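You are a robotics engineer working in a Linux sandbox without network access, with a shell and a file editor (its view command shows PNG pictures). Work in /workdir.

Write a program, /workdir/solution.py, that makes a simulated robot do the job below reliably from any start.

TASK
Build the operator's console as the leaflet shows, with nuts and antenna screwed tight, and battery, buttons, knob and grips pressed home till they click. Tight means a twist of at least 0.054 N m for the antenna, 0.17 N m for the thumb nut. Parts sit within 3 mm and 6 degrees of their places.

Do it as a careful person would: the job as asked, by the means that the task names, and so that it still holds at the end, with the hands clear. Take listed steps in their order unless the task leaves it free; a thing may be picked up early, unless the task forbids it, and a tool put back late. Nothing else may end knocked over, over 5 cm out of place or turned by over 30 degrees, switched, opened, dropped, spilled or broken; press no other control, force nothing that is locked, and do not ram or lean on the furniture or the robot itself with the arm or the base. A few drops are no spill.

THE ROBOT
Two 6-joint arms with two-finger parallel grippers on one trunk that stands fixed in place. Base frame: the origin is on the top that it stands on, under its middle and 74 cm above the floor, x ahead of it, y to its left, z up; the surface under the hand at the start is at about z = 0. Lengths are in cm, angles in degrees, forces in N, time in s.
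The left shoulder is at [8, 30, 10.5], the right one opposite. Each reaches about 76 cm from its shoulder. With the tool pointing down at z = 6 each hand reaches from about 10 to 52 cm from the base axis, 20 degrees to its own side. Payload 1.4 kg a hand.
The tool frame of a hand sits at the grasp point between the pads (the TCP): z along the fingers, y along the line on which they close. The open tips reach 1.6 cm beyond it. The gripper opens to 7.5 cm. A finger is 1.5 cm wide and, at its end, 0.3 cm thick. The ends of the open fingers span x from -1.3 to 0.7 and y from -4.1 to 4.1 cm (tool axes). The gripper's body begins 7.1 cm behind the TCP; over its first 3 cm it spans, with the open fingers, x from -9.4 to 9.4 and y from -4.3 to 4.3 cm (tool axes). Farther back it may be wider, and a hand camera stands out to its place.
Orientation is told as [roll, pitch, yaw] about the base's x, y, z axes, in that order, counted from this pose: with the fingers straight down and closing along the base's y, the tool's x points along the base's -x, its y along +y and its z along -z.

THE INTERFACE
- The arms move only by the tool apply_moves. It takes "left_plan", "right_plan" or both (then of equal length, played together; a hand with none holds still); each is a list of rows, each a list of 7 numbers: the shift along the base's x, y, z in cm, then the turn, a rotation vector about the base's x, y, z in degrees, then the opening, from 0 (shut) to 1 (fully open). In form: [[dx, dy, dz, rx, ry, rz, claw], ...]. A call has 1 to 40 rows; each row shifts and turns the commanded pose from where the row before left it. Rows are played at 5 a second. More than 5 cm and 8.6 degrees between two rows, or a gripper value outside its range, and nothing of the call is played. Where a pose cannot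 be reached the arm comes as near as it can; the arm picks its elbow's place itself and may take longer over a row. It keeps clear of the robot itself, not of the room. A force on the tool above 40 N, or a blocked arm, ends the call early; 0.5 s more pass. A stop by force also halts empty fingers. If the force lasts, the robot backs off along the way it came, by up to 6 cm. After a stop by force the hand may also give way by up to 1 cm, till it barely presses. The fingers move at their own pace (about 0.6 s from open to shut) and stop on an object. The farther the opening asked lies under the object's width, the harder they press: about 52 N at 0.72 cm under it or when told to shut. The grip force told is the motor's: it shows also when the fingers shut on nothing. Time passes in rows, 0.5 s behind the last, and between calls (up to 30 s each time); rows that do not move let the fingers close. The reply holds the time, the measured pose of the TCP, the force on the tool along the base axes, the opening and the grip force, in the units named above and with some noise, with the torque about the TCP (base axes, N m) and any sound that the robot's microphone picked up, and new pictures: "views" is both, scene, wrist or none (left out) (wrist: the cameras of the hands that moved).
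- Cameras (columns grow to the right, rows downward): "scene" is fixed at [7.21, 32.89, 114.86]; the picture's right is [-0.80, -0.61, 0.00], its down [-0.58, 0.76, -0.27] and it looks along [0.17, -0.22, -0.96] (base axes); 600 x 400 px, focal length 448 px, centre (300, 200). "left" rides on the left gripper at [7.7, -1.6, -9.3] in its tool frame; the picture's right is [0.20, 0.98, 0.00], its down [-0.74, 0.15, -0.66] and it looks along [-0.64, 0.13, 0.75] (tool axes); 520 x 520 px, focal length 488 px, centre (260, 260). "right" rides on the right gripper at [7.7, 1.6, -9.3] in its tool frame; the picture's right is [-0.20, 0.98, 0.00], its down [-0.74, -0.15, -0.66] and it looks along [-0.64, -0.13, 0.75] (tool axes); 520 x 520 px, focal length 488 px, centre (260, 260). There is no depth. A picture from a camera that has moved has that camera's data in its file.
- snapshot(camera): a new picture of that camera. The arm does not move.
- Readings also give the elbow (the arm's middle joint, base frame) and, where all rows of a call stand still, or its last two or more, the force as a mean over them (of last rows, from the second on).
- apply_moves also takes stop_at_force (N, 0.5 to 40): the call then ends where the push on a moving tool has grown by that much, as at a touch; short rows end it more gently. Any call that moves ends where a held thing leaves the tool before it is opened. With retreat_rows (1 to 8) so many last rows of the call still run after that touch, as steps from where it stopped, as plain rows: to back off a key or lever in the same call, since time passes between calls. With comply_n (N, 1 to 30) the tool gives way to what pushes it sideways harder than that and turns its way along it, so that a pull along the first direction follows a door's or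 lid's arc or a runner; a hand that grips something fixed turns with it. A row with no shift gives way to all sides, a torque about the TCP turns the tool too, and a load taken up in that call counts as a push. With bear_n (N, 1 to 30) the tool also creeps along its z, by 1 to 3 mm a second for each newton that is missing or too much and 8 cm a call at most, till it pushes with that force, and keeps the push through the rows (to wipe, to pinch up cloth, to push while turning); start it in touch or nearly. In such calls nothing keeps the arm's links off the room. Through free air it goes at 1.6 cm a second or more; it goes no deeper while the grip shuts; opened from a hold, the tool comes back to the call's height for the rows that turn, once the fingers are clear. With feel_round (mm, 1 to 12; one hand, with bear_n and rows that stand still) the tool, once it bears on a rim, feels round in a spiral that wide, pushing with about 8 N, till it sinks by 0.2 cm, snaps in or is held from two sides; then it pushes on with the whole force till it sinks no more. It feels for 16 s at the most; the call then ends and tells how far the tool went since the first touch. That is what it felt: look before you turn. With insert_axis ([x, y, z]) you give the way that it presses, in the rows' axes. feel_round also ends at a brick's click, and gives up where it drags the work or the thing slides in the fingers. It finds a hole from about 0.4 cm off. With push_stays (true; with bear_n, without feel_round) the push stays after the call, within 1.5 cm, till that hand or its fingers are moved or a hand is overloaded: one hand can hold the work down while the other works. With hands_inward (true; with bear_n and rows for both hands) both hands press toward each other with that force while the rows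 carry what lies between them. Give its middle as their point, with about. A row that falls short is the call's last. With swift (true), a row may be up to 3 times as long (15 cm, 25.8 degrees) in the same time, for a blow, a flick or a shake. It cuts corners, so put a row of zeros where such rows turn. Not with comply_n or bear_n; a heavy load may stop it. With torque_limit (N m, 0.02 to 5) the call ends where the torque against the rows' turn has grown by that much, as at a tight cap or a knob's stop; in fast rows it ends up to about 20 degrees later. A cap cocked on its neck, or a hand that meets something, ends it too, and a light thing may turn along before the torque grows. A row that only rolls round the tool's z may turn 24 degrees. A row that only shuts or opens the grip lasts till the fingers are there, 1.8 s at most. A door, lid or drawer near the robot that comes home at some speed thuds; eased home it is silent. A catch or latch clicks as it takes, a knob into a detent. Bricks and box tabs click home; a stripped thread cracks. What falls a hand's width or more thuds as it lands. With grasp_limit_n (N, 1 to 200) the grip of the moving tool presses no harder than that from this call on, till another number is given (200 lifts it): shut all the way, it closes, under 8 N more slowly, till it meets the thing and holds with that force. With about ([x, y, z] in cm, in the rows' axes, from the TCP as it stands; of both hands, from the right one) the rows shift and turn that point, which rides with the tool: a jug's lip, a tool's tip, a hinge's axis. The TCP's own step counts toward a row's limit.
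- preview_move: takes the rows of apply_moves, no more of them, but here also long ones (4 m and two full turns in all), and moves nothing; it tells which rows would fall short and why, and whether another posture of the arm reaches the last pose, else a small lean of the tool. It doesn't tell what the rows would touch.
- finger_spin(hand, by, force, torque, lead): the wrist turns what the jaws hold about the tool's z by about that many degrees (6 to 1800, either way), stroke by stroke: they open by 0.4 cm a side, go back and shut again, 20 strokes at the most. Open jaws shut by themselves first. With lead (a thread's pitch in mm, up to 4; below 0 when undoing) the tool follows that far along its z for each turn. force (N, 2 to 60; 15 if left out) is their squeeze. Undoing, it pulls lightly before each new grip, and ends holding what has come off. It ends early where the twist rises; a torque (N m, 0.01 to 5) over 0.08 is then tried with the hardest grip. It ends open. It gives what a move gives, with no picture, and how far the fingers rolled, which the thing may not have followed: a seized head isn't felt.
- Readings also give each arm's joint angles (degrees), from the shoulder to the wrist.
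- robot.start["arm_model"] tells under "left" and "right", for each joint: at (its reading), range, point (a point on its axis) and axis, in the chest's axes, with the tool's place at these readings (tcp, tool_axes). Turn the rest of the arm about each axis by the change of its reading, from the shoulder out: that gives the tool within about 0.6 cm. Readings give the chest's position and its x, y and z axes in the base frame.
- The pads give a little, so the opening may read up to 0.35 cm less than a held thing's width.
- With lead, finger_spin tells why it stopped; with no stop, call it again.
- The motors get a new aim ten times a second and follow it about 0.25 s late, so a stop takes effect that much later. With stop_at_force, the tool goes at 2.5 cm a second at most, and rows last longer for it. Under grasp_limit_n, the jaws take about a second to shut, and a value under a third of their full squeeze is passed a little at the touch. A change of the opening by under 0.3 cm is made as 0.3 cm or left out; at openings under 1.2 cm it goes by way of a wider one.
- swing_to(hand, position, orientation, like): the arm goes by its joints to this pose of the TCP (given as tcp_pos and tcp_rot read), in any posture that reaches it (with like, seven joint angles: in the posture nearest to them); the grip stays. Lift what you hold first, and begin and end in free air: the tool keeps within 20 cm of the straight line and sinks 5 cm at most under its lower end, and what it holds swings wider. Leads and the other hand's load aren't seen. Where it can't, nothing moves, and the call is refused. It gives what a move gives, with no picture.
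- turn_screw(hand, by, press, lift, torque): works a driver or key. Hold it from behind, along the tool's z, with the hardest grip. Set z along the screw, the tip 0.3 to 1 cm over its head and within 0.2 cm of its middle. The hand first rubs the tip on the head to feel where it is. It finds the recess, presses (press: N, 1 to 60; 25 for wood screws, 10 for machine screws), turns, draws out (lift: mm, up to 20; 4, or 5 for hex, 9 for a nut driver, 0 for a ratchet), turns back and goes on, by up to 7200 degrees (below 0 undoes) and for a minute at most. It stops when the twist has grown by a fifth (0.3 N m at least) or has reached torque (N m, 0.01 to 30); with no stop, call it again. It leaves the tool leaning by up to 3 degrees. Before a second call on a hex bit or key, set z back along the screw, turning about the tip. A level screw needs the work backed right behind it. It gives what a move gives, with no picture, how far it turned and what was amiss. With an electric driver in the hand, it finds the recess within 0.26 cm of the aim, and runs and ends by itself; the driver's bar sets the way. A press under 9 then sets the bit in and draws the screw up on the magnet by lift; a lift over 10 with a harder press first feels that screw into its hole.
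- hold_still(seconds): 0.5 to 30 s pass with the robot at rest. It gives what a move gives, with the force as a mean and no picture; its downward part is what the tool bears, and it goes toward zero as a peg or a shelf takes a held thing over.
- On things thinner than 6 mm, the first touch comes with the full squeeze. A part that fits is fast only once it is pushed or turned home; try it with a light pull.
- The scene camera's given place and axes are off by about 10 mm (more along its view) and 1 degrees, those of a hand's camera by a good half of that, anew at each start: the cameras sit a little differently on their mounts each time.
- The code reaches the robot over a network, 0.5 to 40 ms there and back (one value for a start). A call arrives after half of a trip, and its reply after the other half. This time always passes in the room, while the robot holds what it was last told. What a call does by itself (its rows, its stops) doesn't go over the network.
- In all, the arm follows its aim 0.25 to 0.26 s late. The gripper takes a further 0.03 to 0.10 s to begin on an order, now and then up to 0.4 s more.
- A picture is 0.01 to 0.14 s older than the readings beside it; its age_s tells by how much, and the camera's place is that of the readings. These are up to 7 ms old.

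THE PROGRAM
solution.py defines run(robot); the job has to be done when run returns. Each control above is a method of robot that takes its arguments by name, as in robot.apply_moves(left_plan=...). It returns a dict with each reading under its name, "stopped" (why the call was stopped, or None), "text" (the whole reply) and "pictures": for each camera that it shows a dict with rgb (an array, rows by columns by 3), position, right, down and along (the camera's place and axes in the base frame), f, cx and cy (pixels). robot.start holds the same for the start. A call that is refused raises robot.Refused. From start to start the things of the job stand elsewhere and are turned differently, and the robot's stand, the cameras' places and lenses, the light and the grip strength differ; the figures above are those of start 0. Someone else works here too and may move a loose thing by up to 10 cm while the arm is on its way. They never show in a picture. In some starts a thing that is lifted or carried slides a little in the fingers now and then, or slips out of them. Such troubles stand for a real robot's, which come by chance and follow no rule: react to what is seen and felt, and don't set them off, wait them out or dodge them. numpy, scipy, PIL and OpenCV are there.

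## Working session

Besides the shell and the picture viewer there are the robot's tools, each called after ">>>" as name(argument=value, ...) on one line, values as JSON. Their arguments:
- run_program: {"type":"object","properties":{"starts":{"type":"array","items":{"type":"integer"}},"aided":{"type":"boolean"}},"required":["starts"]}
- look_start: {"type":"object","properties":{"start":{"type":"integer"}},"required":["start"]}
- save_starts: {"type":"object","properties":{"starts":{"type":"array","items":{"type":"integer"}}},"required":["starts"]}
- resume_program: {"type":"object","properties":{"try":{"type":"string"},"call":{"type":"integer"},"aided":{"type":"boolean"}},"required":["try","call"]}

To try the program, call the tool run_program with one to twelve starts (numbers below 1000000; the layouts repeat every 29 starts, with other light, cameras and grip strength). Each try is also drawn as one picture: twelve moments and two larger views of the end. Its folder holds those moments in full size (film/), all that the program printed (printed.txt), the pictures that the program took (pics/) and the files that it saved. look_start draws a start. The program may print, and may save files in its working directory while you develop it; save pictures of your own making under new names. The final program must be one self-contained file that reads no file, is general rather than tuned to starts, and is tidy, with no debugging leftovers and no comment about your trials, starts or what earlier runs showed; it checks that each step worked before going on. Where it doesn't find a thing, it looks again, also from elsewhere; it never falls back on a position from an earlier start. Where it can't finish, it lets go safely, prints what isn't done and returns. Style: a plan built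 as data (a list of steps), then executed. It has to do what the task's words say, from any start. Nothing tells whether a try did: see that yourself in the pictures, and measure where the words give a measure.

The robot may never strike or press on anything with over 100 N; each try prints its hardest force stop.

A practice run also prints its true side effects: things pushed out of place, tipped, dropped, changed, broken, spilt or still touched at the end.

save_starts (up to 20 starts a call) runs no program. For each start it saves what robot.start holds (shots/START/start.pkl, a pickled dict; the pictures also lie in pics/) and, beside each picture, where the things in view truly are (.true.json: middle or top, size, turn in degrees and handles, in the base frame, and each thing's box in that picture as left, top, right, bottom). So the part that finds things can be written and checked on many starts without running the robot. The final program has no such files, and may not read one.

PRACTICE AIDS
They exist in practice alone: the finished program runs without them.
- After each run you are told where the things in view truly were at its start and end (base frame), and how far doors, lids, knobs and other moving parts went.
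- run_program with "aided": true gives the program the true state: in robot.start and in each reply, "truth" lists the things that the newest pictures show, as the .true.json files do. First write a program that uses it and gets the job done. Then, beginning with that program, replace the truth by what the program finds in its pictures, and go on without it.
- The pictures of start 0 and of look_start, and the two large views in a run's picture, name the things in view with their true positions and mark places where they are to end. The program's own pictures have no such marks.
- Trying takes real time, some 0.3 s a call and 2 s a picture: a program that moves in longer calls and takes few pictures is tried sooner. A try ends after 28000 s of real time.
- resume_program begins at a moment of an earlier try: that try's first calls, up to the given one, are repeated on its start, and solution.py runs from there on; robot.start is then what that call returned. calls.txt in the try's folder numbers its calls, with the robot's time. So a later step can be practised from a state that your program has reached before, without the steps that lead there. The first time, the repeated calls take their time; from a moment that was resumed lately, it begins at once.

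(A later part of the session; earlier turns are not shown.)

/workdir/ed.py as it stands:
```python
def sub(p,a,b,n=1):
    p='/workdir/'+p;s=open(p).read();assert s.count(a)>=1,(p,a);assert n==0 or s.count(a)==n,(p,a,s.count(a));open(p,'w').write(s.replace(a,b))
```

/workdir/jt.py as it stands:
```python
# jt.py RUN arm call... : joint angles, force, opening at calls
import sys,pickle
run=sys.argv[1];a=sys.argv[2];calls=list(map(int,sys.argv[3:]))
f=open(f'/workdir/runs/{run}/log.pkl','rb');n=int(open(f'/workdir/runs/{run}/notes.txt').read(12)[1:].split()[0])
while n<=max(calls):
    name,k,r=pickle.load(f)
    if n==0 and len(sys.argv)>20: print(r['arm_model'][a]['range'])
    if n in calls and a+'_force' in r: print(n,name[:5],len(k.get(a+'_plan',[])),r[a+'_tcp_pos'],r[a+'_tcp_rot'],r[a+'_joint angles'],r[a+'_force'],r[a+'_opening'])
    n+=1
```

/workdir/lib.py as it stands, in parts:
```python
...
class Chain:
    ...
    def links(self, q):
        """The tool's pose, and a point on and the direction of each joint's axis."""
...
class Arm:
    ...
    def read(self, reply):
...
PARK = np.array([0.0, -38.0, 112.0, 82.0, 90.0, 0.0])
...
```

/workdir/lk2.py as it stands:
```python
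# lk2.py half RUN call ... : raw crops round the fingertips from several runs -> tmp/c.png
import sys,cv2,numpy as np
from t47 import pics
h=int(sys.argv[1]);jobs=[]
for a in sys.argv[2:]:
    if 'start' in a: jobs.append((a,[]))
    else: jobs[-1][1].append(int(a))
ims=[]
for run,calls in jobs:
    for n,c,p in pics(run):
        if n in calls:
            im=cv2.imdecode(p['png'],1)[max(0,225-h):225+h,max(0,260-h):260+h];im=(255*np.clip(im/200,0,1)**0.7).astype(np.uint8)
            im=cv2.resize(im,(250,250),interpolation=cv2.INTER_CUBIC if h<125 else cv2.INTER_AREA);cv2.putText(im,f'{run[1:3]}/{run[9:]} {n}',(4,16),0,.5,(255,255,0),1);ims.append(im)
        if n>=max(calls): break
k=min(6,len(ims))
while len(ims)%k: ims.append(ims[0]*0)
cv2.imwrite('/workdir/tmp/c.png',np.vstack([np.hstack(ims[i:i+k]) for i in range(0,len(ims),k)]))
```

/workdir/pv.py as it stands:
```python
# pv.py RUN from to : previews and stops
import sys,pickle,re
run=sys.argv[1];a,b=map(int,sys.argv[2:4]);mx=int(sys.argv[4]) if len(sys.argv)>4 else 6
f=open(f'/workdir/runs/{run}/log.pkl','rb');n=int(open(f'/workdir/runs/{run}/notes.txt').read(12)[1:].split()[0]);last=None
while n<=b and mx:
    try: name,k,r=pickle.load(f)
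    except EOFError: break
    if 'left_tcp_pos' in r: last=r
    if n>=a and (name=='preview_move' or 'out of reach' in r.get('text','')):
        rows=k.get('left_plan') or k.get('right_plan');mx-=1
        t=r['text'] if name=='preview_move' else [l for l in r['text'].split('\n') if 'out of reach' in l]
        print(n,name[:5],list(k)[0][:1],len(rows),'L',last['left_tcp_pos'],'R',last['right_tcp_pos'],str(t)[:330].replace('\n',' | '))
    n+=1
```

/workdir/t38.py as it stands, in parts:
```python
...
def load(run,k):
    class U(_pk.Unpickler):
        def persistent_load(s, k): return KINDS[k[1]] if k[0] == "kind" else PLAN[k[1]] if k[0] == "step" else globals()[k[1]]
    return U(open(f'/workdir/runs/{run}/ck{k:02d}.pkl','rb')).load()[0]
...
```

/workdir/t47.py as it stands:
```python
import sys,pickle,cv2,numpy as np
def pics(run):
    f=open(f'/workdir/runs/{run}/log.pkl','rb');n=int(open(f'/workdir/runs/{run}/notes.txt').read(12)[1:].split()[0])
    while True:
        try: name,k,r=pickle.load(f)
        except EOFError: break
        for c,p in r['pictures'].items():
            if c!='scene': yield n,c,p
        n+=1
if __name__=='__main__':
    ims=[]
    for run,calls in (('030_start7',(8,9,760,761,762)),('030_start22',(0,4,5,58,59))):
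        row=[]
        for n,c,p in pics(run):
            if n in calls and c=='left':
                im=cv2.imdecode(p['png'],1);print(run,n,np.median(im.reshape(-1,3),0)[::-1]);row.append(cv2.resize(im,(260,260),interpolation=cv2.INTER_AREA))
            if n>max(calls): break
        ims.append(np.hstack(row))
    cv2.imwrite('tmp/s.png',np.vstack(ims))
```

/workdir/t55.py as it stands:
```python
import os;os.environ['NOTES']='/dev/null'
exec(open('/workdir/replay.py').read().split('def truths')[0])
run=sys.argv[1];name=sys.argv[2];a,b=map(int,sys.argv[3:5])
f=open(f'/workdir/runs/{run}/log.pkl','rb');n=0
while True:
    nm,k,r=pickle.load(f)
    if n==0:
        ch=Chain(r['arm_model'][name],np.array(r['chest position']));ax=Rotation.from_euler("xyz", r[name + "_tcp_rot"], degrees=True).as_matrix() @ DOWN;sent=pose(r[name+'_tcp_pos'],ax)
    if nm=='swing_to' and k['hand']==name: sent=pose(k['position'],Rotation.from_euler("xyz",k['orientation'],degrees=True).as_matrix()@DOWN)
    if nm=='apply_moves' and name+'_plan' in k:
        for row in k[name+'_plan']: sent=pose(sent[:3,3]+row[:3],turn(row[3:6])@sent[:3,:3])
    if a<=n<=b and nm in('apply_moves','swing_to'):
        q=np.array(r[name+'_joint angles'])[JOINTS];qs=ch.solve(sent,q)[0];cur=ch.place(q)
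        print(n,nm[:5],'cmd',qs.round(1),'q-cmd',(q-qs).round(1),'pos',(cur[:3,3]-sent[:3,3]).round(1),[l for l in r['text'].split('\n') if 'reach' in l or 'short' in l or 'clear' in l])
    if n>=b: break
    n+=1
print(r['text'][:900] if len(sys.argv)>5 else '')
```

```bash
cd /workdir; cat rp.py; echo ------; cat harness.py; echo -----; cat src/x_run.py 2>/dev/null || cat x_run.py; echo -----; cat go.sh; cat replay.py; ls
```

```text
# rp.py SRC RUN call... : replays a run with the code that made it; dumps the job as it stood right after that call -> tmp/st_RUN_call.pkl
import os,sys,re,glob,pickle;os.environ['NOTES']='/dev/null'
src,run,calls=sys.argv[1],sys.argv[2],sorted(map(int,sys.argv[3:]))
head=open('/workdir/lib.py').read().split('# ---')[0]
exec(head+''.join(open(f).read()+'\n' for f in sorted(glob.glob(f'/workdir/{src}/*.py')))+open('/workdir/harness.py').read())
shown=lambda look:None
cks=[(int(c),int(k)) for k,c in re.findall(r'CHECKPOINT (\d+) call (\d+)',open(f'/workdir/runs/{run}/notes.txt').read())]
f=open(f'/workdir/runs/{run}/log.pkl','rb');LOG=[]
while len(LOG)<=calls[-1]: LOG.append(pickle.load(f))
class Done(BaseException): pass
class Fake:
    Refused=ValueError
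    def __init__(s,n,stop): s.n,s.stop,s.start=n,stop,LOG[0][2]
    def __getattr__(s,name):
        def call(**k):
            s.n+=1;nm,kk,r=LOG[s.n];assert nm==name,(s.n,nm,name)
            for p in r['pictures'].values(): p['rgb']=cv2.imdecode(p['png'],1)[:,:,::-1]
            if s.n==s.stop: raise Done
            return r
        return call
for call in calls:
    c,k=max(x for x in cks if x[0]<call)
    class U(_pk.Unpickler):
        def persistent_load(s, k): return KINDS[k[1]] if k[0] == "kind" else PLAN[k[1]] if k[0] == "step" else globals()[k[1]]
    job=U(open(f'/workdir/runs/{run}/ck{k:02d}.pkl','rb')).load()[0];job.robot=Fake(c,call)
    for a in job.arms: a.robot=job.robot;a.reply={}
    try: job.install(PLAN[k])
    except Done:
        job.data=LOG[call][2];os.chdir('/workdir/tmp');checkpoint(job,99);os.rename('ck99.pkl',f'st_{run}_{call}.pkl')
------
# development only: logging around the real program
import pickle as _pk, time as _tm, os as _os
np.set_printoptions(precision=2, suppress=True, linewidth=220)
_LOG = None
_STATE = dict(calls=0, clock=0.0, looks=0, last=None)
def note(*items):
    global _LOG
    if _LOG is None: _LOG = open(_os.environ.get("NOTES", "notes.txt"), "w", buffering=1)
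    print(f"[{_STATE['calls']} {_STATE['clock']:.0f}s]", *(f"{x:.2f}" if isinstance(x, (float, np.floating)) else x for x in items), file=_LOG)
def _pack(reply):
    d = {k: v for k, v in reply.items() if k != "pictures"}
    d["pictures"] = {c: {**{a: b for a, b in p.items() if a != "rgb"}, "png": cv2.imencode(".png", p["rgb"][:, :, ::-1])[1]} for c, p in (reply.get("pictures") or {}).items()}
    return d
class Recorder:
    def __init__(s, robot, calls=0):
        s._r = robot; s.start = robot.start; s.Refused = robot.Refused; _STATE["calls"] = calls
        s._f = open("log.pkl", "wb"); _pk.dump(("start", {}, _pack(robot.start)), s._f)
    def __getattr__(s, name):
        if name.startswith("_"): raise AttributeError(name)
        def call(**k):
            if _STATE["clock"] > _STATE.get("limit", 1e9): raise RuntimeError("dev time limit")
            reply = getattr(s._r, name)(**k)
            _STATE["calls"] += 1; _STATE["clock"] = reply.get("clock", _STATE["clock"])
            _pk.dump((name, k, _pack(reply)), s._f); s._f.flush()
            extra = [l for l in reply["text"].split("\n") if l and not l.startswith(("clock", "left", "right", "chest", "taken", "stops so far"))]
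            if extra and name not in ("snapshot", "preview_move"): note("TEXT", name, extra)
            return reply
        return call
def shown(look):
    P = look.picture; im = (255 * np.clip(P.smooth[:, :, ::-1] / 200, 0, 1) ** 0.7).astype(np.uint8)
    im = cv2.resize(im, None, fx=2, fy=2, interpolation=cv2.INTER_CUBIC)
    things = [t for t in look.world.things if t.known and P.frames(*look.body(t))]
    hand = P.hand
    items = [(*look.body(t), look.around(*look.body(t), [o for o in things if o is not t]), (255, 0, 255) if t in look.seen else (0, 0, 255), hand) for t in things]
    items += [(*b, [], (0, 255, 0), [h for h in hand if h is not b]) for b in hand]
    for shape, frame, others, colour, P.hand in items:
        for px in Edges(P, shape, frame, others, most=500).pixels:
            x, y = np.round((px + .5) * 2 - .5).astype(int); im[y:y + 2, x:x + 2] = colour
    P.hand = hand
    _os.makedirs("looks", exist_ok=True); cv2.imwrite(f"looks/{_STATE['calls']:04d}.jpg", im, [1, 88])
    if _STATE.get("dump") is None: _STATE["dump"] = open("looks.pkl", "wb")
    w, a = look.world, look.arm
    _pk.dump(dict(call=_STATE["calls"], arm=a.name, camera=a.camera(), mount=a.mount(), opening=a.opening, gain=list(a.gains), held=a.held and (a.held.kind.name, a.hold, a.felt),
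                  things=[(t.kind.name, w.frame(t), t in look.seen, t.step and t.step.place) for t in w.things if t.known]), _STATE["dump"]); _STATE["dump"].flush()
    note("LOOK", look.arm.name, look.arm.tool()[:3, 3], "seen", [t.kind.name for t in look.seen])

def checkpoint(job, index):
    robot = job.robot; job.robot = None
    for a in job.arms: a.robot = None; a.reply = None
    class P(_pk.Pickler):
        def persistent_id(s, o):
            if isinstance(o, Kind): return ("kind", o.name)
            if isinstance(o, Step): return ("step", next(i for i, x in enumerate(PLAN) if x is o))
            if isinstance(o, type) and globals().get(o.__name__) is o: return ("class", o.__name__)
        def reducer_override(s, o):
            if type(o) in (Job, Arm, World, Thing, Chain): return object.__new__, (type(o),), o.__dict__
            return NotImplemented
    with open(f"ck{index:02d}.pkl", "wb") as f: P(f).dump((job, _STATE["calls"]))
    job.robot = robot
    for a in job.arms: a.robot = robot
    note("CHECKPOINT", index, "call", _STATE["calls"])
def restore(robot, path):
    class U(_pk.Unpickler):
        def persistent_load(s, k): return KINDS[k[1]] if k[0] == "kind" else PLAN[k[1]] if k[0] == "step" else globals()[k[1]]
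    job, calls = U(open(path, "rb")).load()
    job.robot = Recorder(robot, calls)
    for a in job.arms: a.robot = job.robot; a.__dict__.setdefault("clicked", False); a.__dict__.setdefault("pinching", None)
    for a in job.arms:
        if "sent" not in a.__dict__: a.read(robot.start); a.swing(a.q); a.lag[:] = a.lag.mean(0)
    for t in job.world.things: t.__dict__.setdefault("failures", [])
    return job
def tell(job, reply, names):
    for t in reply.get("truth") or []:
        if t["name"] in names and t["foot_top_z"][0] > 0.2: note("TRUTH", t["name"], np.array(t["centre"]), t.get("yaw"), "tilt", t.get("tilt"), "foot", t["foot_top_z"])
-----
RESUME=None;UPTO=19
def run(robot):
    import traceback
    if RESUME: job=restore(robot,f'/workdir/runs/{RESUME[0]}/ck{RESUME[1]:02d}.pkl');first=RESUME[1]
    else:
        job=Job(Recorder(robot));first=0
        job.begin()
    n=first
    try:
        for n in range(first,UPTO):
            checkpoint(job,n)
            _STATE['limit']=min(_STATE['clock']+650,2700) if _STATE['clock'] else 9999
            if not job.install(PLAN[n]):
                print('FAILED step',n);break
        else:
            checkpoint(job,UPTO)
            for arm in job.arms: job.park(arm)
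    except Exception as e:
        print('step',n,repr(e));note(traceback.format_exc())
    print('cpu',round(_tm.process_time()))
-----
#!/bin/bash
# go.sh [RUN k [UPTO]] : build, fresh or resuming
cd /workdir
if [ -n "$1" ] && [ "$1" != "-" ]; then sed -i "1s/.*/RESUME=('$1',$2);UPTO=${3:-19}/" x_run.py; grep "CHECKPOINT $2 " runs/$1/notes.txt; else sed -i "1s/.*/RESUME=None;UPTO=${2:-19}/" x_run.py; fi
python build.py x_run.py && python -m py_compile solution.py
# replay.py RUN [upto]: feeds a log's pictures through the world model (cwd scratch)
import sys,pickle,json,glob
exec(open('/workdir/lib.py').read())
def entries(run):
    f=open(f'/workdir/runs/{run}/log.pkl','rb')
    while True:
        try: name,k,r=pickle.load(f)
        except EOFError: return
        for p in r['pictures'].values(): p['rgb']=cv2.imdecode(p['png'],1)[:,:,::-1]
        yield name,k,r
def truths(s):
    out=[]
    for f in glob.glob(f'/workdir/shots/{s%29}/pics/*.true.json'):
        d=json.load(open(f));d=d if isinstance(d,list) else d.get('things',d)
        out+=[(t['name'],np.array(t.get('centre') or t.get('middle')),t.get('yaw',0)) for t in d]
    return out
class R: pass
def replay(run):
    _os.makedirs(run,exist_ok=True);_os.chdir(run)
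    global _LOG;_LOG=None
    it=entries(run);r=R();r.start=next(it)[2];job=Job(r);_STATE['calls']=0
    for a in job.arms: job.look(a,r.start)
    for n,(name,k,rep) in enumerate(it,1):
        _STATE['calls']=n
        for a in job.arms:
            if a.name+'_tcp_pos' in rep: a.read(rep)
        for a in job.arms:
            if a.name in rep['pictures']: job.look(a,rep)
    _os.chdir('..');return job
if __name__=='__main__' and sys.argv[0].endswith('replay.py'):
  for run in sys.argv[1:]:
    t0=_tm.process_time();job=replay(run);w=job.world;tr=truths(int(run.split('start')[1]));bad=[]
    for t in w.things:
        c=[norm(p[:2]-w.state[t.slots[:2]]) for n,p,y in tr if n==t.kind.name]
        if t.known and len(c) and min(c)>1.5 and (t.kind.count==1 or len({tuple(p.round()) for n,p,y in tr if n==t.kind.name})==2): bad.append((t.kind.name,round(min(c),1)))
    print(run,'missing',[t.kind.name for t in w.things if not t.known],'off',bad,'cpu',round(_tm.process_time()-t0),[a.mounted for a in job.arms])
__pycache__
backup
build.py
crop.py
dev.py
ed.py
fake.py
go.sh
harness.py
jt.py
kin.py
ld.py
lib.py
lk.py
lk2.py
mdl.py
mont.py
nt.sh
old_arm.py
old_geom.py
old_vision.py
pics
pv.py
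replay.py
rig.py
rp.py
runs
scratch
sheet.py
shots
solution.py
src
st.sh
start0
t1.py
t10.py
t11.py
t12.py
t13.py
t14.py
t15.py
t16.py
t17.py
t18.py
t19.py
t2.py
t20.py
t21.py
t22.py
t23.py
t24.py
t25.py
t26.py
t27.py
t28.py
t29.py
t3.py
t30.py
t31.py
t32.py
t33.py
t34.py
t35.py
t36.py
t37.py
t38.py
t39.py
t4.py
t40.py
t41.py
t42.py
t43.py
t44.py
t45.py
t46.py
t47.py
t48.py
t49.py
t5.py
t50.py
t51.py
t52.py
t53.py
t54.py
t55.py
t56.py
t57.py
t58.py
t59.py
t6.py
t7.py
t8.py
t9.py
tmp
tr.py
views.py
x_base.py
x_guard.py
x_run.py
x_survey.py
```

```bash
cd /workdir; sed -i 's/src,run,calls=/src,RUN,calls=/; s/{run}/{RUN}/g' rp.py
python - <<'E'
from ed import sub
s=open('harness.py').read()
s=s.replace('a.__dict__.setdefault("pinching", None)','a.__dict__.setdefault("pinching", None); "gains" in a.__dict__ or a.__dict__.update(gains=[a.gain])')
open('harness.py','w').write(s)
s=open('rp.py').read()
s=s.replace("head=open","head=open",1).replace("+open('/workdir/harness.py').read())","+open('/workdir/harness.py').read().replace('list(a.gains)','None'))")
open('rp.py','w').write(s)
E
cat ed.py; cat lib.py | head -30; cat t38.py
(time python rp.py backup/src_05 030_start9 928 943 & python rp.py backup/src_05 030_start16 788 873 1262 1401; wait) 2>&1 | tail; ls tmp/*.pkl
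```

```text
def sub(p,a,b,n=1):
    p='/workdir/'+p;s=open(p).read();assert s.count(a)>=1,(p,a);assert n==0 or s.count(a)==n,(p,a,s.count(a));open(p,'w').write(s.replace(a,b))
from collections import namedtuple
from contextlib import suppress
from functools import cached_property
from itertools import islice

import cv2
import numpy as np
from scipy.spatial import ConvexHull
from scipy.spatial.transform import Rotation

cv2.setNumThreads(1)


# ----------------------------------------------------------------------------------------------
# Poses: 4 x 4 matrices, lengths in cm, angles in degrees
# ----------------------------------------------------------------------------------------------

DOWN = np.diag([-1.0, 1.0, -1.0])
UP = np.array([0.0, 0.0, 1.0])


def turn(vector):
    return Rotation.from_rotvec(np.radians(vector)).as_matrix()


def turn_of(matrix):
    return np.degrees(Rotation.from_matrix(matrix[:3, :3]).as_rotvec())


def pose(place=(0, 0, 0), axes=None, yaw=0.0):
import os;os.environ['NOTES']='/dev/null'
exec(open('/workdir/lib.py').read())
import sys
class R:
    start={};Refused=Exception
def load(run,k):
    class U(_pk.Unpickler):
        def persistent_load(s, k): return KINDS[k[1]] if k[0] == "kind" else PLAN[k[1]] if k[0] == "step" else globals()[k[1]]
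    return U(open(f'/workdir/runs/{run}/ck{k:02d}.pkl','rb')).load()[0]
if __name__=='__main__' and len(sys.argv)>1:
  for a in sys.argv[1:]:
    s,k=a.split(':');j=load(f'029_start{s}',int(k))
    for arm in j.arms: print(a,arm.name,'lag+',arm.lag[0],'lag-',arm.lag[1])
  File "<string>", line 1556, in park
  File "<string>", line 1149, in swing
  File "/workdir/rp.py", line 16, in call
    s.n+=1;nm,kk,r=LOG[s.n];assert nm==name,(s.n,nm,name)
                                   ^^^^^^^^
AssertionError: (823, 'apply_moves', 'swing_to')

real	0m2.963s
user	0m2.466s
sys	0m0.247s
tmp/bg.pkl
tmp/cams.pkl
tmp/case.pkl
tmp/cases.pkl
tmp/fing.pkl
tmp/guardB.pkl
tmp/obs.pkl
tmp/pars.pkl
tmp/px_028_start0.pkl
tmp/px_029_start1.pkl
tmp/px_029_start10.pkl
tmp/px_029_start11.pkl
tmp/px_029_start12.pkl
tmp/px_029_start2.pkl
tmp/px_029_start3.pkl
tmp/px_029_start4.pkl
tmp/px_029_start5.pkl
tmp/px_029_start6.pkl
tmp/px_029_start7.pkl
tmp/px_029_start8.pkl
tmp/px_029_start9.pkl
tmp/px_030_start1.pkl
tmp/px_030_start11.pkl
tmp/px_030_start16.pkl
tmp/px_030_start17.pkl
tmp/px_030_start2.pkl
tmp/px_030_start22.pkl
tmp/px_030_start23.pkl
tmp/px_030_start25.pkl
tmp/px_030_start3.pkl
tmp/px_030_start6.pkl
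tmp/px_030_start7.pkl
tmp/px_030_start9.pkl
tmp/sights.pkl
tmp/sk.pkl
tmp/small.pkl
tmp/st_030_start16_788.pkl
tmp/st_030_start9_928.pkl
tmp/st_030_start9_943.pkl
```

```bash
cd /workdir; python - <<'E'
from ed import sub
sub('rp.py',"            s.n+=1;nm,kk,r=LOG[s.n];","            if name=='swing_to' and LOG[s.n+1][0]!=name: raise ValueError('refused')\n            s.n+=1;nm,kk,r=LOG[s.n];")
E
(time (python rp.py backup/src_05 030_start6 491 499 511; python rp.py backup/src_05 030_start2 987 1080;python rp.py backup/src_05 030_start3 206 281) & (python rp.py backup/src_05 030_start16 873 1262 1401;python rp.py backup/src_05 030_start1 276 677 699 844); wait) 2>&1 | tail; ls tmp/st*.pkl; grep -h TROUBLE runs/030*/notes.txt | sed 's/^[^]]*]//' | sort | uniq -c | sort -rn
```

```text
real	0m29.779s
user	0m28.479s
sys	0m0.744s
tmp/st_030_start16_1262.pkl
tmp/st_030_start16_1401.pkl
tmp/st_030_start16_788.pkl
tmp/st_030_start16_873.pkl
tmp/st_030_start1_276.pkl
tmp/st_030_start1_677.pkl
tmp/st_030_start1_699.pkl
tmp/st_030_start1_844.pkl
tmp/st_030_start2_1080.pkl
tmp/st_030_start2_987.pkl
tmp/st_030_start3_206.pkl
tmp/st_030_start3_281.pkl
tmp/st_030_start6_491.pkl
tmp/st_030_start6_499.pkl
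tmp/st_030_start6_511.pkl
tmp/st_030_start9_928.pkl
tmp/st_030_start9_943.pkl
     10  TROUBLE no grip suits the face panel
      6  TROUBLE the fingers have not taken the ball grip properly
      6  TROUBLE the face panel is not where it was
      5  TROUBLE the arm cannot get there
      4  TROUBLE the green button is not where it was
      3  TROUBLE the yellow button is nowhere to be seen
      3  TROUBLE the joystick module is nowhere to be seen
      3  TROUBLE the fingers have not taken the antenna properly
      2  TROUBLE the fingers have not taken the yellow button properly
      2  TROUBLE the fingers have not taken the dial knob properly
      2  TROUBLE the face panel is not down on its seat
      2  TROUBLE something is in the way of the green button
      1  TROUBLE the yellow button is not where it was
      1  TROUBLE the thumb nut does not go in
      1  TROUBLE the stop button is not where it was
      1  TROUBLE the radio module is not where it was
      1  TROUBLE the part has moved in the fingers
      1  TROUBLE the joystick module is not where it was
      1  TROUBLE the hand does not get down
      1  TROUBLE the hand cannot get there with this grip
      1  TROUBLE the fingers have not taken the white button properly
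      1  TROUBLE the fingers have not taken the thumb nut properly
      1  TROUBLE the fingers have not taken the stop button properly
      1  TROUBLE the fingers have not taken the green button properly
      1  TROUBLE the fingers have not taken the face panel properly
      1  TROUBLE the fingers have not taken the battery properly
      1  TROUBLE the fingers have missed the antenna
      1  TROUBLE the dust boot is not down on its seat
      1  TROUBLE the dial knob is not where it was
      1  TROUBLE the circuit board is not where it was
      1  TROUBLE stopped in row 6 (right hand): the held thing left the tool; the commanded pose is now the measured one
      1  TROUBLE stopped in row 18 (right hand): the force on the tool passed its limit at 40 N (the readings are from after the stop); the commanded pose is now the measured one
      1  TROUBLE stopped in row 17 (left hand): the force on the tool passed its limit at 40 N (the readings are from after the stop); the commanded pose is now the measured one
      1  TROUBLE stopped in row 15 (right hand): the arm was blocked (arm near the robot's body); the commanded pose is now the measured one
      1  TROUBLE something is in the way of the antenna
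```

```bash
cd /workdir; for r in 1 2 3 6 9 11 16 17 23 25; do echo "== $r"; grep TROUBLE runs/030_start$r/notes.txt | cut -c1-110 | sed 's/TROUBLE //' | head -16; done
```

```text
== 1
[140 243s] the hand cannot get there with this grip
[276 422s] the fingers have not taken the thumb nut properly
[677 1101s] the fingers have not taken the antenna properly
[686 1115s] the fingers have not taken the antenna properly
[699 1134s] the fingers have not taken the antenna properly
[703 1142s] something is in the way of the antenna
[822 1349s] the green button is not where it was
[825 1361s] the green button is not where it was
[827 1364s] something is in the way of the green button
[844 1386s] the fingers have not taken the green button properly
[860 1410s] the hand does not get down
[863 1421s] the green button is not where it was
[867 1433s] the green button is not where it was
[869 1437s] something is in the way of the green button
== 2
[764 1197s] the fingers have missed the antenna
[781 1235s] stopped in row 18 (right hand): the force on the tool passed its limit at 40 N (the readin
[987 1541s] the fingers have not taken the yellow button properly
[998 1554s] the fingers have not taken the yellow button properly
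[1080 1657s] the part has moved in the fingers
== 3
[206 307s] the face panel is not where it was
[279 412s] the face panel is not down on its seat
[281 419s] the face panel is not where it was
[342 589s] no grip suits the face panel
[344 594s] no grip suits the face panel
[346 598s] no grip suits the face panel
[348 602s] no grip suits the face panel
[350 606s] no grip suits the face panel
== 6
[186 291s] the face panel is not where it was
[189 304s] the face panel is not where it was
[473 725s] the arm cannot get there
[542 826s] the thumb nut does not go in
[1031 1560s] the arm cannot get there
== 9
[52 113s] the joystick module is not where it was
[67 143s] the arm cannot get there
[228 370s] the fingers have not taken the face panel properly
[928 1463s] the fingers have not taken the dial knob properly
[943 1479s] the fingers have not taken the dial knob properly
== 11
[154 217s] the radio module is not where it was
[734 1003s] the arm cannot get there
== 16
[117 197s] the circuit board is not where it was
[788 1282s] the fingers have not taken the white button properly
[822 1333s] the stop button is not where it was
[832 1354s] stopped in row 17 (left hand): the force on the tool passed its limit at 40 N (the reading
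[873 1401s] the fingers have not taken the stop button properly
[1139 1712s] the fingers have not taken the ball grip properly
[1262 1873s] the fingers have not taken the ball grip properly
[1328 1889s] the arm cannot get there
[1401 1906s] the fingers have not taken the ball grip properly
[1497 1939s] the fingers have not taken the ball grip properly
[1581 1952s] stopped in row 15 (right hand): the arm was blocked (arm near the robot's body); the comm
[1667 1970s] the fingers have not taken the ball grip properly
[1811 2001s] the fingers have not taken the ball grip properly
== 17
[913 1429s] the dust boot is not down on its seat
== 23
[907 1439s] the dial knob is not where it was
== 25
[127 205s] the fingers have not taken the battery properly
[172 263s] stopped in row 6 (right hand): the held thing left the tool; the commanded pose is now the 
[214 319s] the face panel is not where it was
[326 468s] the face panel is not down on its seat
[328 474s] the face panel is not where it was
[337 501s] no grip suits the face panel
[339 505s] no grip suits the face panel
[341 510s] no grip suits the face panel
[343 514s] no grip suits the face panel
[345 518s] no grip suits the face panel
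```

```bash
cd /workdir; grep -E '^\[(106[5-9]|107[0-9]|108[0-3]) ' runs/030_start2/notes.txt | grep -vE 'late|track' | cut -c1-190 | tail -22; echo; grep -E '^\[(119[0-9]) ' runs/029_start9/notes.txt | grep -vE 'late|track' | cut -c1-190 | head -14; python lk2.py 130 030_start2 1080 029_start9 1196
```

```text
[1076 1652s]   held 4 edges 0.48 like 0.37 surprise 0.42 [ 0.07 -0.02 -0.04  0.18 -4.47 -0.06]
[1076 1652s]  blob 1335 [ 17.95 -25.8 ] [('stop button', '0.56 0.85 0.25')]
[1076 1652s]  blob 205 [ 35.23 -32.01] []
[1076 1652s]  blob 151 [ 47.48 -32.44] []
[1076 1652s] LOOK right [ 28.13 -12.33   7.65] seen ['face panel', 'circuit board', 'ball grip', 'green button', 'yellow button']
[1076 1652s]   home 6.55 over 0.55 tilt 0.17
[1076 1652s]    trim [-4.9  -4.35 -0.  ]
[1077 1654s]    trim [ 0.44  0.08 -0.  ]
[1078 1654s]   held 1 edges 0.50 like 0.35 surprise 1.15 [ 0.06 -0.03 -0.07  0.16 -0.83  0.06]
[1078 1654s]   held 4 edges 0.51 like 0.35 surprise 0.48 [ 0.06 -0.02 -0.01 -0.34 -4.95  0.15]
[1078 1654s]  blob 2416 [ 17.6  -25.79] [('stop button', '0.55 0.80 0.47')]
[1078 1654s] LOOK right [ 27.65 -12.75   7.64] seen ['face panel', 'antenna', 'ball grip', 'yellow button']
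[1078 1654s]   home 0.36 over 0.54 tilt 1.28
[1080 1657s]   held 1 edges 0.19 like 0.25 surprise 1.90 [-0.09  0.02  0.06 -0.29 -0.58 -0.  ]
[1080 1657s]   held 4 edges 0.21 like 0.26 surprise 3.04 [ 0.06 -0.11 -0.24  0.7  -4.43  0.05]
[1080 1657s] LOOK right [ 27.62 -12.72   6.47] seen ['face panel', 'circuit board', 'joystick module', 'ball grip', 'green button', 'yellow button']
[1080 1657s] TROUBLE the part has moved in the fingers
[1082 1666s]   held 1 edges 0.72 like 0.38 surprise 1.10 [ 0.09 -0.02 -0.11 -0.08 -1.06  0.04]
[1082 1666s]   held 4 edges 0.71 like 0.38 surprise 0.56 [ 0.1  -0.02 -0.11 -0.54 -1.84  0.2 ]
[1082 1666s]  blob 17998 [24.24  0.96] [('dust boot', '0.12 0.16 0.70'), ('leaflet', '0.00 0.00 0.41')]
[1082 1666s]  blob 3559 [ 0.2  -2.44] [('dust boot', '0.29 0.41 0.48'), ('leaflet', '0.00 0.00 0.01')]
[1082 1666s] LOOK right [18.59 -0.62  4.21] seen ['dial knob', 'white button']

[1190 1642s]   home 8.20 over 0.55 tilt 0.63
[1192 1643s]   held 1 edges 0.21 like 0.64 surprise 24.38 [-0.14  0.05  0.01 -0.66 -4.13 -0.06]
[1192 1643s]   held 4 edges 0.45 like 0.58 surprise 15.63 [  0.14  -0.01   0.15  -3.57 -19.67  -0.86]
[1192 1643s]  blob 780 [25.71 15.05] []
[1192 1643s]  blob 290 [19.53  2.63] []
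[1192 1643s]  blob 223 [  7.81 -13.47] []
[1192 1643s] LOOK left [27.39 10.53  9.9 ] seen ['face panel', 'joystick module', 'joystick module', 'white button']
[1192 1643s]   home 2.28 over 0.63 tilt 0.27
[1192 1643s]    trim [-1.74 -1.48 -0.  ]
[1193 1645s]    trim [ 0.39 -0.15 -0.  ]
[1194 1645s]   held 1 edges 0.17 like 0.64 surprise 15.48 [-0.09  0.05 -0.06 -0.66 -2.18 -0.05]
[1194 1645s]   held 4 edges 0.43 like 0.58 surprise 14.51 [  0.14   0.     0.13  -3.42 -19.14  -0.8 ]
[1194 1645s]  blob 627 [25.37 15.06] []
[1194 1645s]  blob 389 [  7.23 -13.88] []
```

```bash
cd /workdir; grep -E '^\[(81[5-9]|82[0-9]|83[0-4]) ' runs/030_start16/notes.txt | grep -vE 'late|track' | cut -c1-260 | head -40; echo; grep -E '^\[(90[0-9]|91[0-4]) ' runs/030_start17/notes.txt | grep -vE 'late|track' | cut -c1-200 | tail -22
```

```text
[815 1319s] TEXT apply_moves ['heard: snap']
[815 1319s] PUSH 8 [-0.12 -0.08  0.   -3.15  0.89 -0.2 ] [0.7, -0.6, 14.0]
[818 1323s] LOOK left [27.97 13.28 13.23] seen ['face panel', 'joystick module', 'antenna', 'stop button', 'blue button']
[818 1323s] GAUGE white button edges 0.86 like 0.83 surprise 1.30 share 1.00 [-0.03 -0.04 -0.09  0.99  1.48 -0.03]
[818 1323s] DONE white button
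[818 1323s] CHECKPOINT 13 call 818
[821 1328s] PLAN stop button 12.44 left [ 13.81 -17.08] lean [-35.  -0.] None 1.80
[822 1333s]  blob 135968 [ 12.02 -25.12] []
[822 1333s] LOOK left [ 12.96 -18.69  15.22] seen ['ball grip']
[822 1333s] TROUBLE the stop button is not where it was
[822 1333s] REFUSED it found no way there; nothing moved
[823 1336s] STOPPED ['row 9 (row 9: the arm would meet the other arm; short by 0.7 cm and 7.0 degrees)']
[826 1341s]  blob 20308 [  6.08 -23.55] []
[826 1341s]  blob 5201 [ 13.69 -16.96] [('stop button', '0.63 0.95 1.00')]
[826 1341s]  FOUND stop button [ 13.75 -17.05  15.64] False
[826 1341s]  blob 1773 [  6.51 -10.64] [('ball grip', '0.67 0.90 0.39')]
[826 1341s] LOOK right [ 15.   -17.75  10.64] seen ['stop button']
[829 1344s] PLAN stop button 12.16 left [ 13.75 -17.05] lean [-35.  -0.] None 1.80
[830 1349s]  blob 42008 [  2.8  -25.38] [('leaflet', '0.01 0.16 0.33'), ('leaflet', '0.00 0.08 0.17'), ('leaflet', '0.00 0.04 0.23')]
[830 1349s] LOOK left [ 14.57 -17.5   15.46] seen ['stop button', 'ball grip']
[830 1349s]   home 5.14 over 13.49 tilt 14.49
[831 1354s] TEXT apply_moves ['stopped in row 17 (left hand): the force on the tool passed its limit at 40 N (the readings are from after the stop); the commanded pose is now the measured one']
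[832 1354s] TROUBLE stopped in row 17 (left hand): the force on the tool passed its limit at 40 N (the readings are from after the stop); the commanded pose is now the measured one
[833 1356s]  blob 13621 [  7.1 -22.6] [('dial knob', '0.12 0.35 0.34'), ('dust boot', '0.07 0.13 1.00')]
[833 1356s] LOOK left [ 13.64 -16.84   8.02] seen ['stop button', 'ball grip']

[903 1414s]    trim [-0.28  0.92  0.  ]
[904 1416s]    trim [-0.86 -0.42  0.  ]
[905 1418s]    trim [-0.35 -0.01  0.  ]
[906 1418s]   held 1 edges 0.54 like 0.62 surprise 3.75 [-0.1   0.01  0.18 -0.14 -0.47  0.11]
[906 1418s]   held 4 edges 0.59 like 0.62 surprise 4.16 [-0.2   0.01  0.3  -0.5  -0.18  0.93]
[906 1418s]  blob 3444 [29.73  0.26] [('dust boot', '0.13 0.32 0.22')]
[906 1418s] LOOK right [26.92 -4.27 10.22] seen ['face panel', 'stop button', 'thumb nut']
[906 1418s]   home 0.45 over 0.61 tilt 3.58
[908 1422s]   held 1 edges 0.41 like 0.64 surprise 3.38 [-0.09  0.02  0.17  0.03 -0.77 -0.  ]
[908 1422s]   held 4 edges 0.50 like 0.64 surprise 8.44 [-0.31  0.03  0.45 -0.48  0.05  0.26]
[908 1422s] LOOK right [26.86 -4.27  8.35] seen ['case', 'face panel', 'stop button', 'thumb nut']
[908 1422s] SUNK dust boot [0, 0, 0] below entry 1.25 [-0.03 -0.08  2.25 -6.17  0.05 -0.59]
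[908 1422s] TRUTH dust boot [27.5 -3.9  7.6] 152.00 tilt 6 foot [6.4, 8.7]
[910 1425s] PUSH lay [   0.1     0.15    0.76   -1.57    7.5  -140.61] [1.5, -1.2, 10.0]
[910 1425s] TRUTH dust boot [27.5 -3.9  6.2] 151.00 tilt 5 foot [5.1, 7.3]
[913 1429s]  blob 2995 [30.28  0.31] [('dust boot', '0.18 0.41 0.25')]
[913 1429s] LOOK right [27.03 -4.16 13.28] seen ['face panel', 'antenna', 'stop button', 'thumb nut', 'green button', 'yellow button']
[913 1429s] GAUGE dust boot edges 0.90 like 0.85 surprise 0.39 share 0.93 [-0.04  0.01  0.05 -0.37 -0.54 -0.02]
[913 1429s] TROUBLE the dust boot is not down on its seat
[913 1429s] PLAN dust boot 11.77 right [26.66 -4.23] lean [-8. -0.] None 1.80
[914 1436s] LOOK right [26.53 -4.34 12.76] seen ['face panel', 'joystick module', 'dust boot', 'ball grip', 'thumb nut', 'green button', 'yellow button']
[914 1436s]   home 5.38 over 6.50 tilt 12.25
```

```bash
cd /workdir; python jt.py 030_start16 left 821 822 823 829 830 831 832 833 | cut -c1-220; python jt.py 030_start16 right 821 822 823 826 829 830 831 | cut -c1-220; python t55.py 030_start16 left 829 832 | cut -c1-200 | head -30; python pv.py 030_start16 819 831 | cut -c1-200
```

```text
822 apply 21 [13.76, -18.25, 15.5] [-10.4, 45.9, 25.4] [63.1, 34.7, 0.0, 72.1, 59.9, 44.7, 98.6] [0.3, 0.3, 15.7] 5.05
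823 apply 0 [16.06, -16.52, 10.78] [1.4, 42.0, 37.7] [60.3, 37.8, 0.0, 74.6, 62.3, 48.3, 99.5] [8.3, 6.9, 2.6] 5.05
830 apply 20 [15.23, -17.08, 15.72] [-9.6, 47.9, 23.4] [60.3, 37.8, 0.0, 67.2, 67.6, 41.8, 91.3] [5.8, 8.1, 14.6] 5.05
831 apply 17 [14.03, -16.43, 2.27] [2.7, 38.8, 32.4] [63.1, 45.5, 0.0, 79.5, 54.0, 51.1, 94.9] [1.2, 0.1, 1.3] 5.04
832 swing 0 [14.05, -16.42, 2.27] [2.7, 38.8, 32.5] [63.1, 45.5, 0.0, 79.5, 54.0, 51.1, 94.9] [0.2, -0.1, 0.7] 5.04
833 apply 5 [14.35, -16.35, 8.56] [2.3, 38.9, 32.3] [62.7, 41.4, 0.0, 71.9, 65.6, 51.1, 94.6] [-0.8, 0.0, -1.9] 5.05
822 apply 0 [13.32, -23.28, 18.15] [-1.3, -13.1, 43.7] [44.7, -37.1, 0.0, 115.0, 89.0, 91.5, 1.0] [-0.6, -2.0, -13.3] 2.28
823 apply 12 [8.78, -17.87, 15.35] [5.9, 10.6, -9.3] [43.5, -29.7, 0.0, 122.6, 88.8, 78.0, 53.1] [-9.4, -8.2, -0.6] 7.5
826 apply 9 [14.69, -17.63, 10.4] [10.8, 39.1, -11.2] [17.1, 2.8, 0.0, 124.9, 83.2, 62.7, 24.5] [-0.2, -0.1, 0.4] 7.5
830 apply 0 [14.0, -23.51, 19.3] [-4.1, -16.5, 46.8] [45.6, -38.4, 0.0, 112.8, 88.9, 93.7, -1.2] [-3.7, -9.6, -11.9] 7.47
831 apply 0 [15.75, -21.1, 20.44] [-2.7, -24.3, 47.4] [45.3, -38.4, 0.0, 111.3, 82.7, 91.8, -1.9] [0.0, 0.9, 0.8] 7.5
830 apply cmd [63.1 42.7 70.7 67.3 54.  95.7] q-cmd [ -2.8  -4.9  -3.5   0.3 -12.2  -4.4] pos [ 0.7 -0.9  8.4] []
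831 apply cmd [63.4 45.9 79.5 54.8 55.3 96.2] q-cmd [-0.3 -0.4  0.  -0.8 -4.2 -1.3] pos [-0.3 -0.5  1.3] []
832 swing cmd [63.1 45.6 79.4 54.1 51.1 94.9] q-cmd [ 0.  -0.1  0.1 -0.1 -0.   0. ] pos [-0.  0.  0.] []

820 previ l 15 L [15.35, 40.02, 20.21] R [14.89, -20.71, 19.71] every row is in reach
821 previ l 15 L [15.35, 40.02, 20.21] R [14.89, -20.71, 19.71] every row is in reach
823 apply r 12 L [16.06, -16.52, 10.78] R [8.78, -17.87, 15.35] ['right hand out of reach, approached as far as the arm can: row 9 (row 9: the arm would meet the other arm; short by 0.7 cm and 7.0 deg
828 previ l 15 L [15.99, 39.54, 20.51] R [15.42, -20.45, 20.31] every row is in reach
829 previ l 15 L [15.99, 39.54, 20.51] R [15.42, -20.45, 20.31] every row is in reach
```

View /workdir/tmp/c.png

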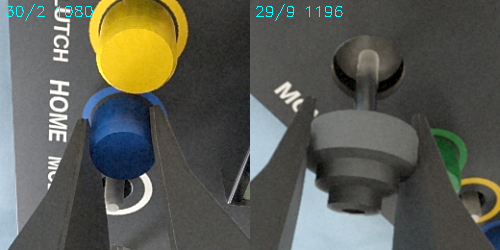

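```bash
cd /workdir; python - <<'E'
from t38 import *
j=load('030_start16',13)
for a in j.arms:
    print(a.name,a.chain.axes.round(2).tolist(),a.chain.pivots[0],a.chain.range.tolist())
    for t in (-45,0,45):
        q=PARK+t*np.eye(6)[0];T,p,_=a.chain.links(q);print(t,T[:3,3],p[2:5].round(0).tolist())
    print(a.link)
E
python jt.py 030_start16 right 818 819 820 821 | cut -c1-200;python jt.py 030_start16 left 818 819 820 821 | cut -c1-200; cat jt.py
```

```text
left [[0.0, 0.0, -1.0], [0.01, 1.0, 0.0], [0.01, 1.0, 0.0], [0.01, 1.0, 0.0], [1.0, -0.01, -0.01], [0.01, 0.01, 1.0]] [ 6.   30.    6.41] [[-148.0, 173.0], [-88.0, 118.0], [2.0, 175.0], [-88.0, 88.0], [2.0, 178.0], [-118.0, 118.0]]
-45 [15.47 39.48 20.08] [[-4.0, 20.0, 31.0], [11.0, 35.0, 44.0], [16.0, 40.0, 39.0]]
0 [19.4  30.   20.08] [[-8.0, 30.0, 31.0], [14.0, 30.0, 44.0], [20.0, 30.0, 39.0]]
45 [15.48 20.53 20.08] [[-4.0, 40.0, 31.0], [11.0, 25.0, 44.0], [16.0, 20.0, 39.0]]
[ 42.12  10.18  92.19  82.58  89.12 -47.19]
right [[0.0, 0.0, 1.0], [-0.01, 1.0, 0.0], [-0.01, 1.0, 0.0], [-0.01, 1.0, 0.0], [-1.0, -0.01, 0.02], [-0.02, 0.01, -1.0]] [  6.   -30.     6.41] [[-148.0, 173.0], [-88.0, 118.0], [2.0, 175.0], [-88.0, 88.0], [2.0, 178.0], [-118.0, 118.0]]
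-45 [ 15.47 -39.47  20.09] [[-4.0, -20.0, 31.0], [11.0, -35.0, 44.0], [16.0, -40.0, 39.0]]
0 [ 19.39 -30.    20.09] [[-8.0, -30.0, 31.0], [14.0, -30.0, 44.0], [20.0, -30.0, 39.0]]
45 [ 15.47 -20.53  20.09] [[-4.0, -40.0, 31.0], [11.0, -25.0, 44.0], [16.0, -20.0, 39.0]]
[ 45.39 -38.08 111.87  82.18  89.71  -0.13]
818 apply 0 [14.9, -20.71, 19.71] [1.4, -22.7, 43.6] [44.7, -38.3, 0.0, 112.7, 82.9, 89.0, 1.0] [0.1, -0.4, -0.2] 2.28
819 apply 0 [14.89, -20.71, 19.71] [1.4, -22.7, 43.6] [44.7, -38.3, 0.0, 112.7, 82.9, 89.0, 1.0] [0.8, -0.2, -0.2] 2.28
818 apply 5 [27.95, 14.31, 13.39] [-4.2, 2.8, -89.4] [42.0, 10.1, 0.0, 92.2, 82.6, 89.2, -47.4] [-0.6, -0.1, -0.3] 2.64
819 apply 20 [15.35, 40.02, 20.21] [1.5, -25.1, 45.4] [-45.1, -38.2, 0.0, 112.0, 81.2, 91.6, 0.2] [1.3, -0.9, 2.3] 2.64
# jt.py RUN arm call... : joint angles, force, opening at calls
import sys,pickle
run=sys.argv[1];a=sys.argv[2];calls=list(map(int,sys.argv[3:]))
f=open(f'/workdir/runs/{run}/log.pkl','rb');n=int(open(f'/workdir/runs/{run}/notes.txt').read(12)[1:].split()[0])
while n<=max(calls):
    name,k,r=pickle.load(f)
    if n==0 and len(sys.argv)>20: print(r['arm_model'][a]['range'])
    if n in calls and a+'_force' in r: print(n,name[:5],len(k.get(a+'_plan',[])),r[a+'_tcp_pos'],r[a+'_tcp_rot'],r[a+'_joint angles'],r[a+'_force'],r[a+'_opening'])
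    n+=1
```

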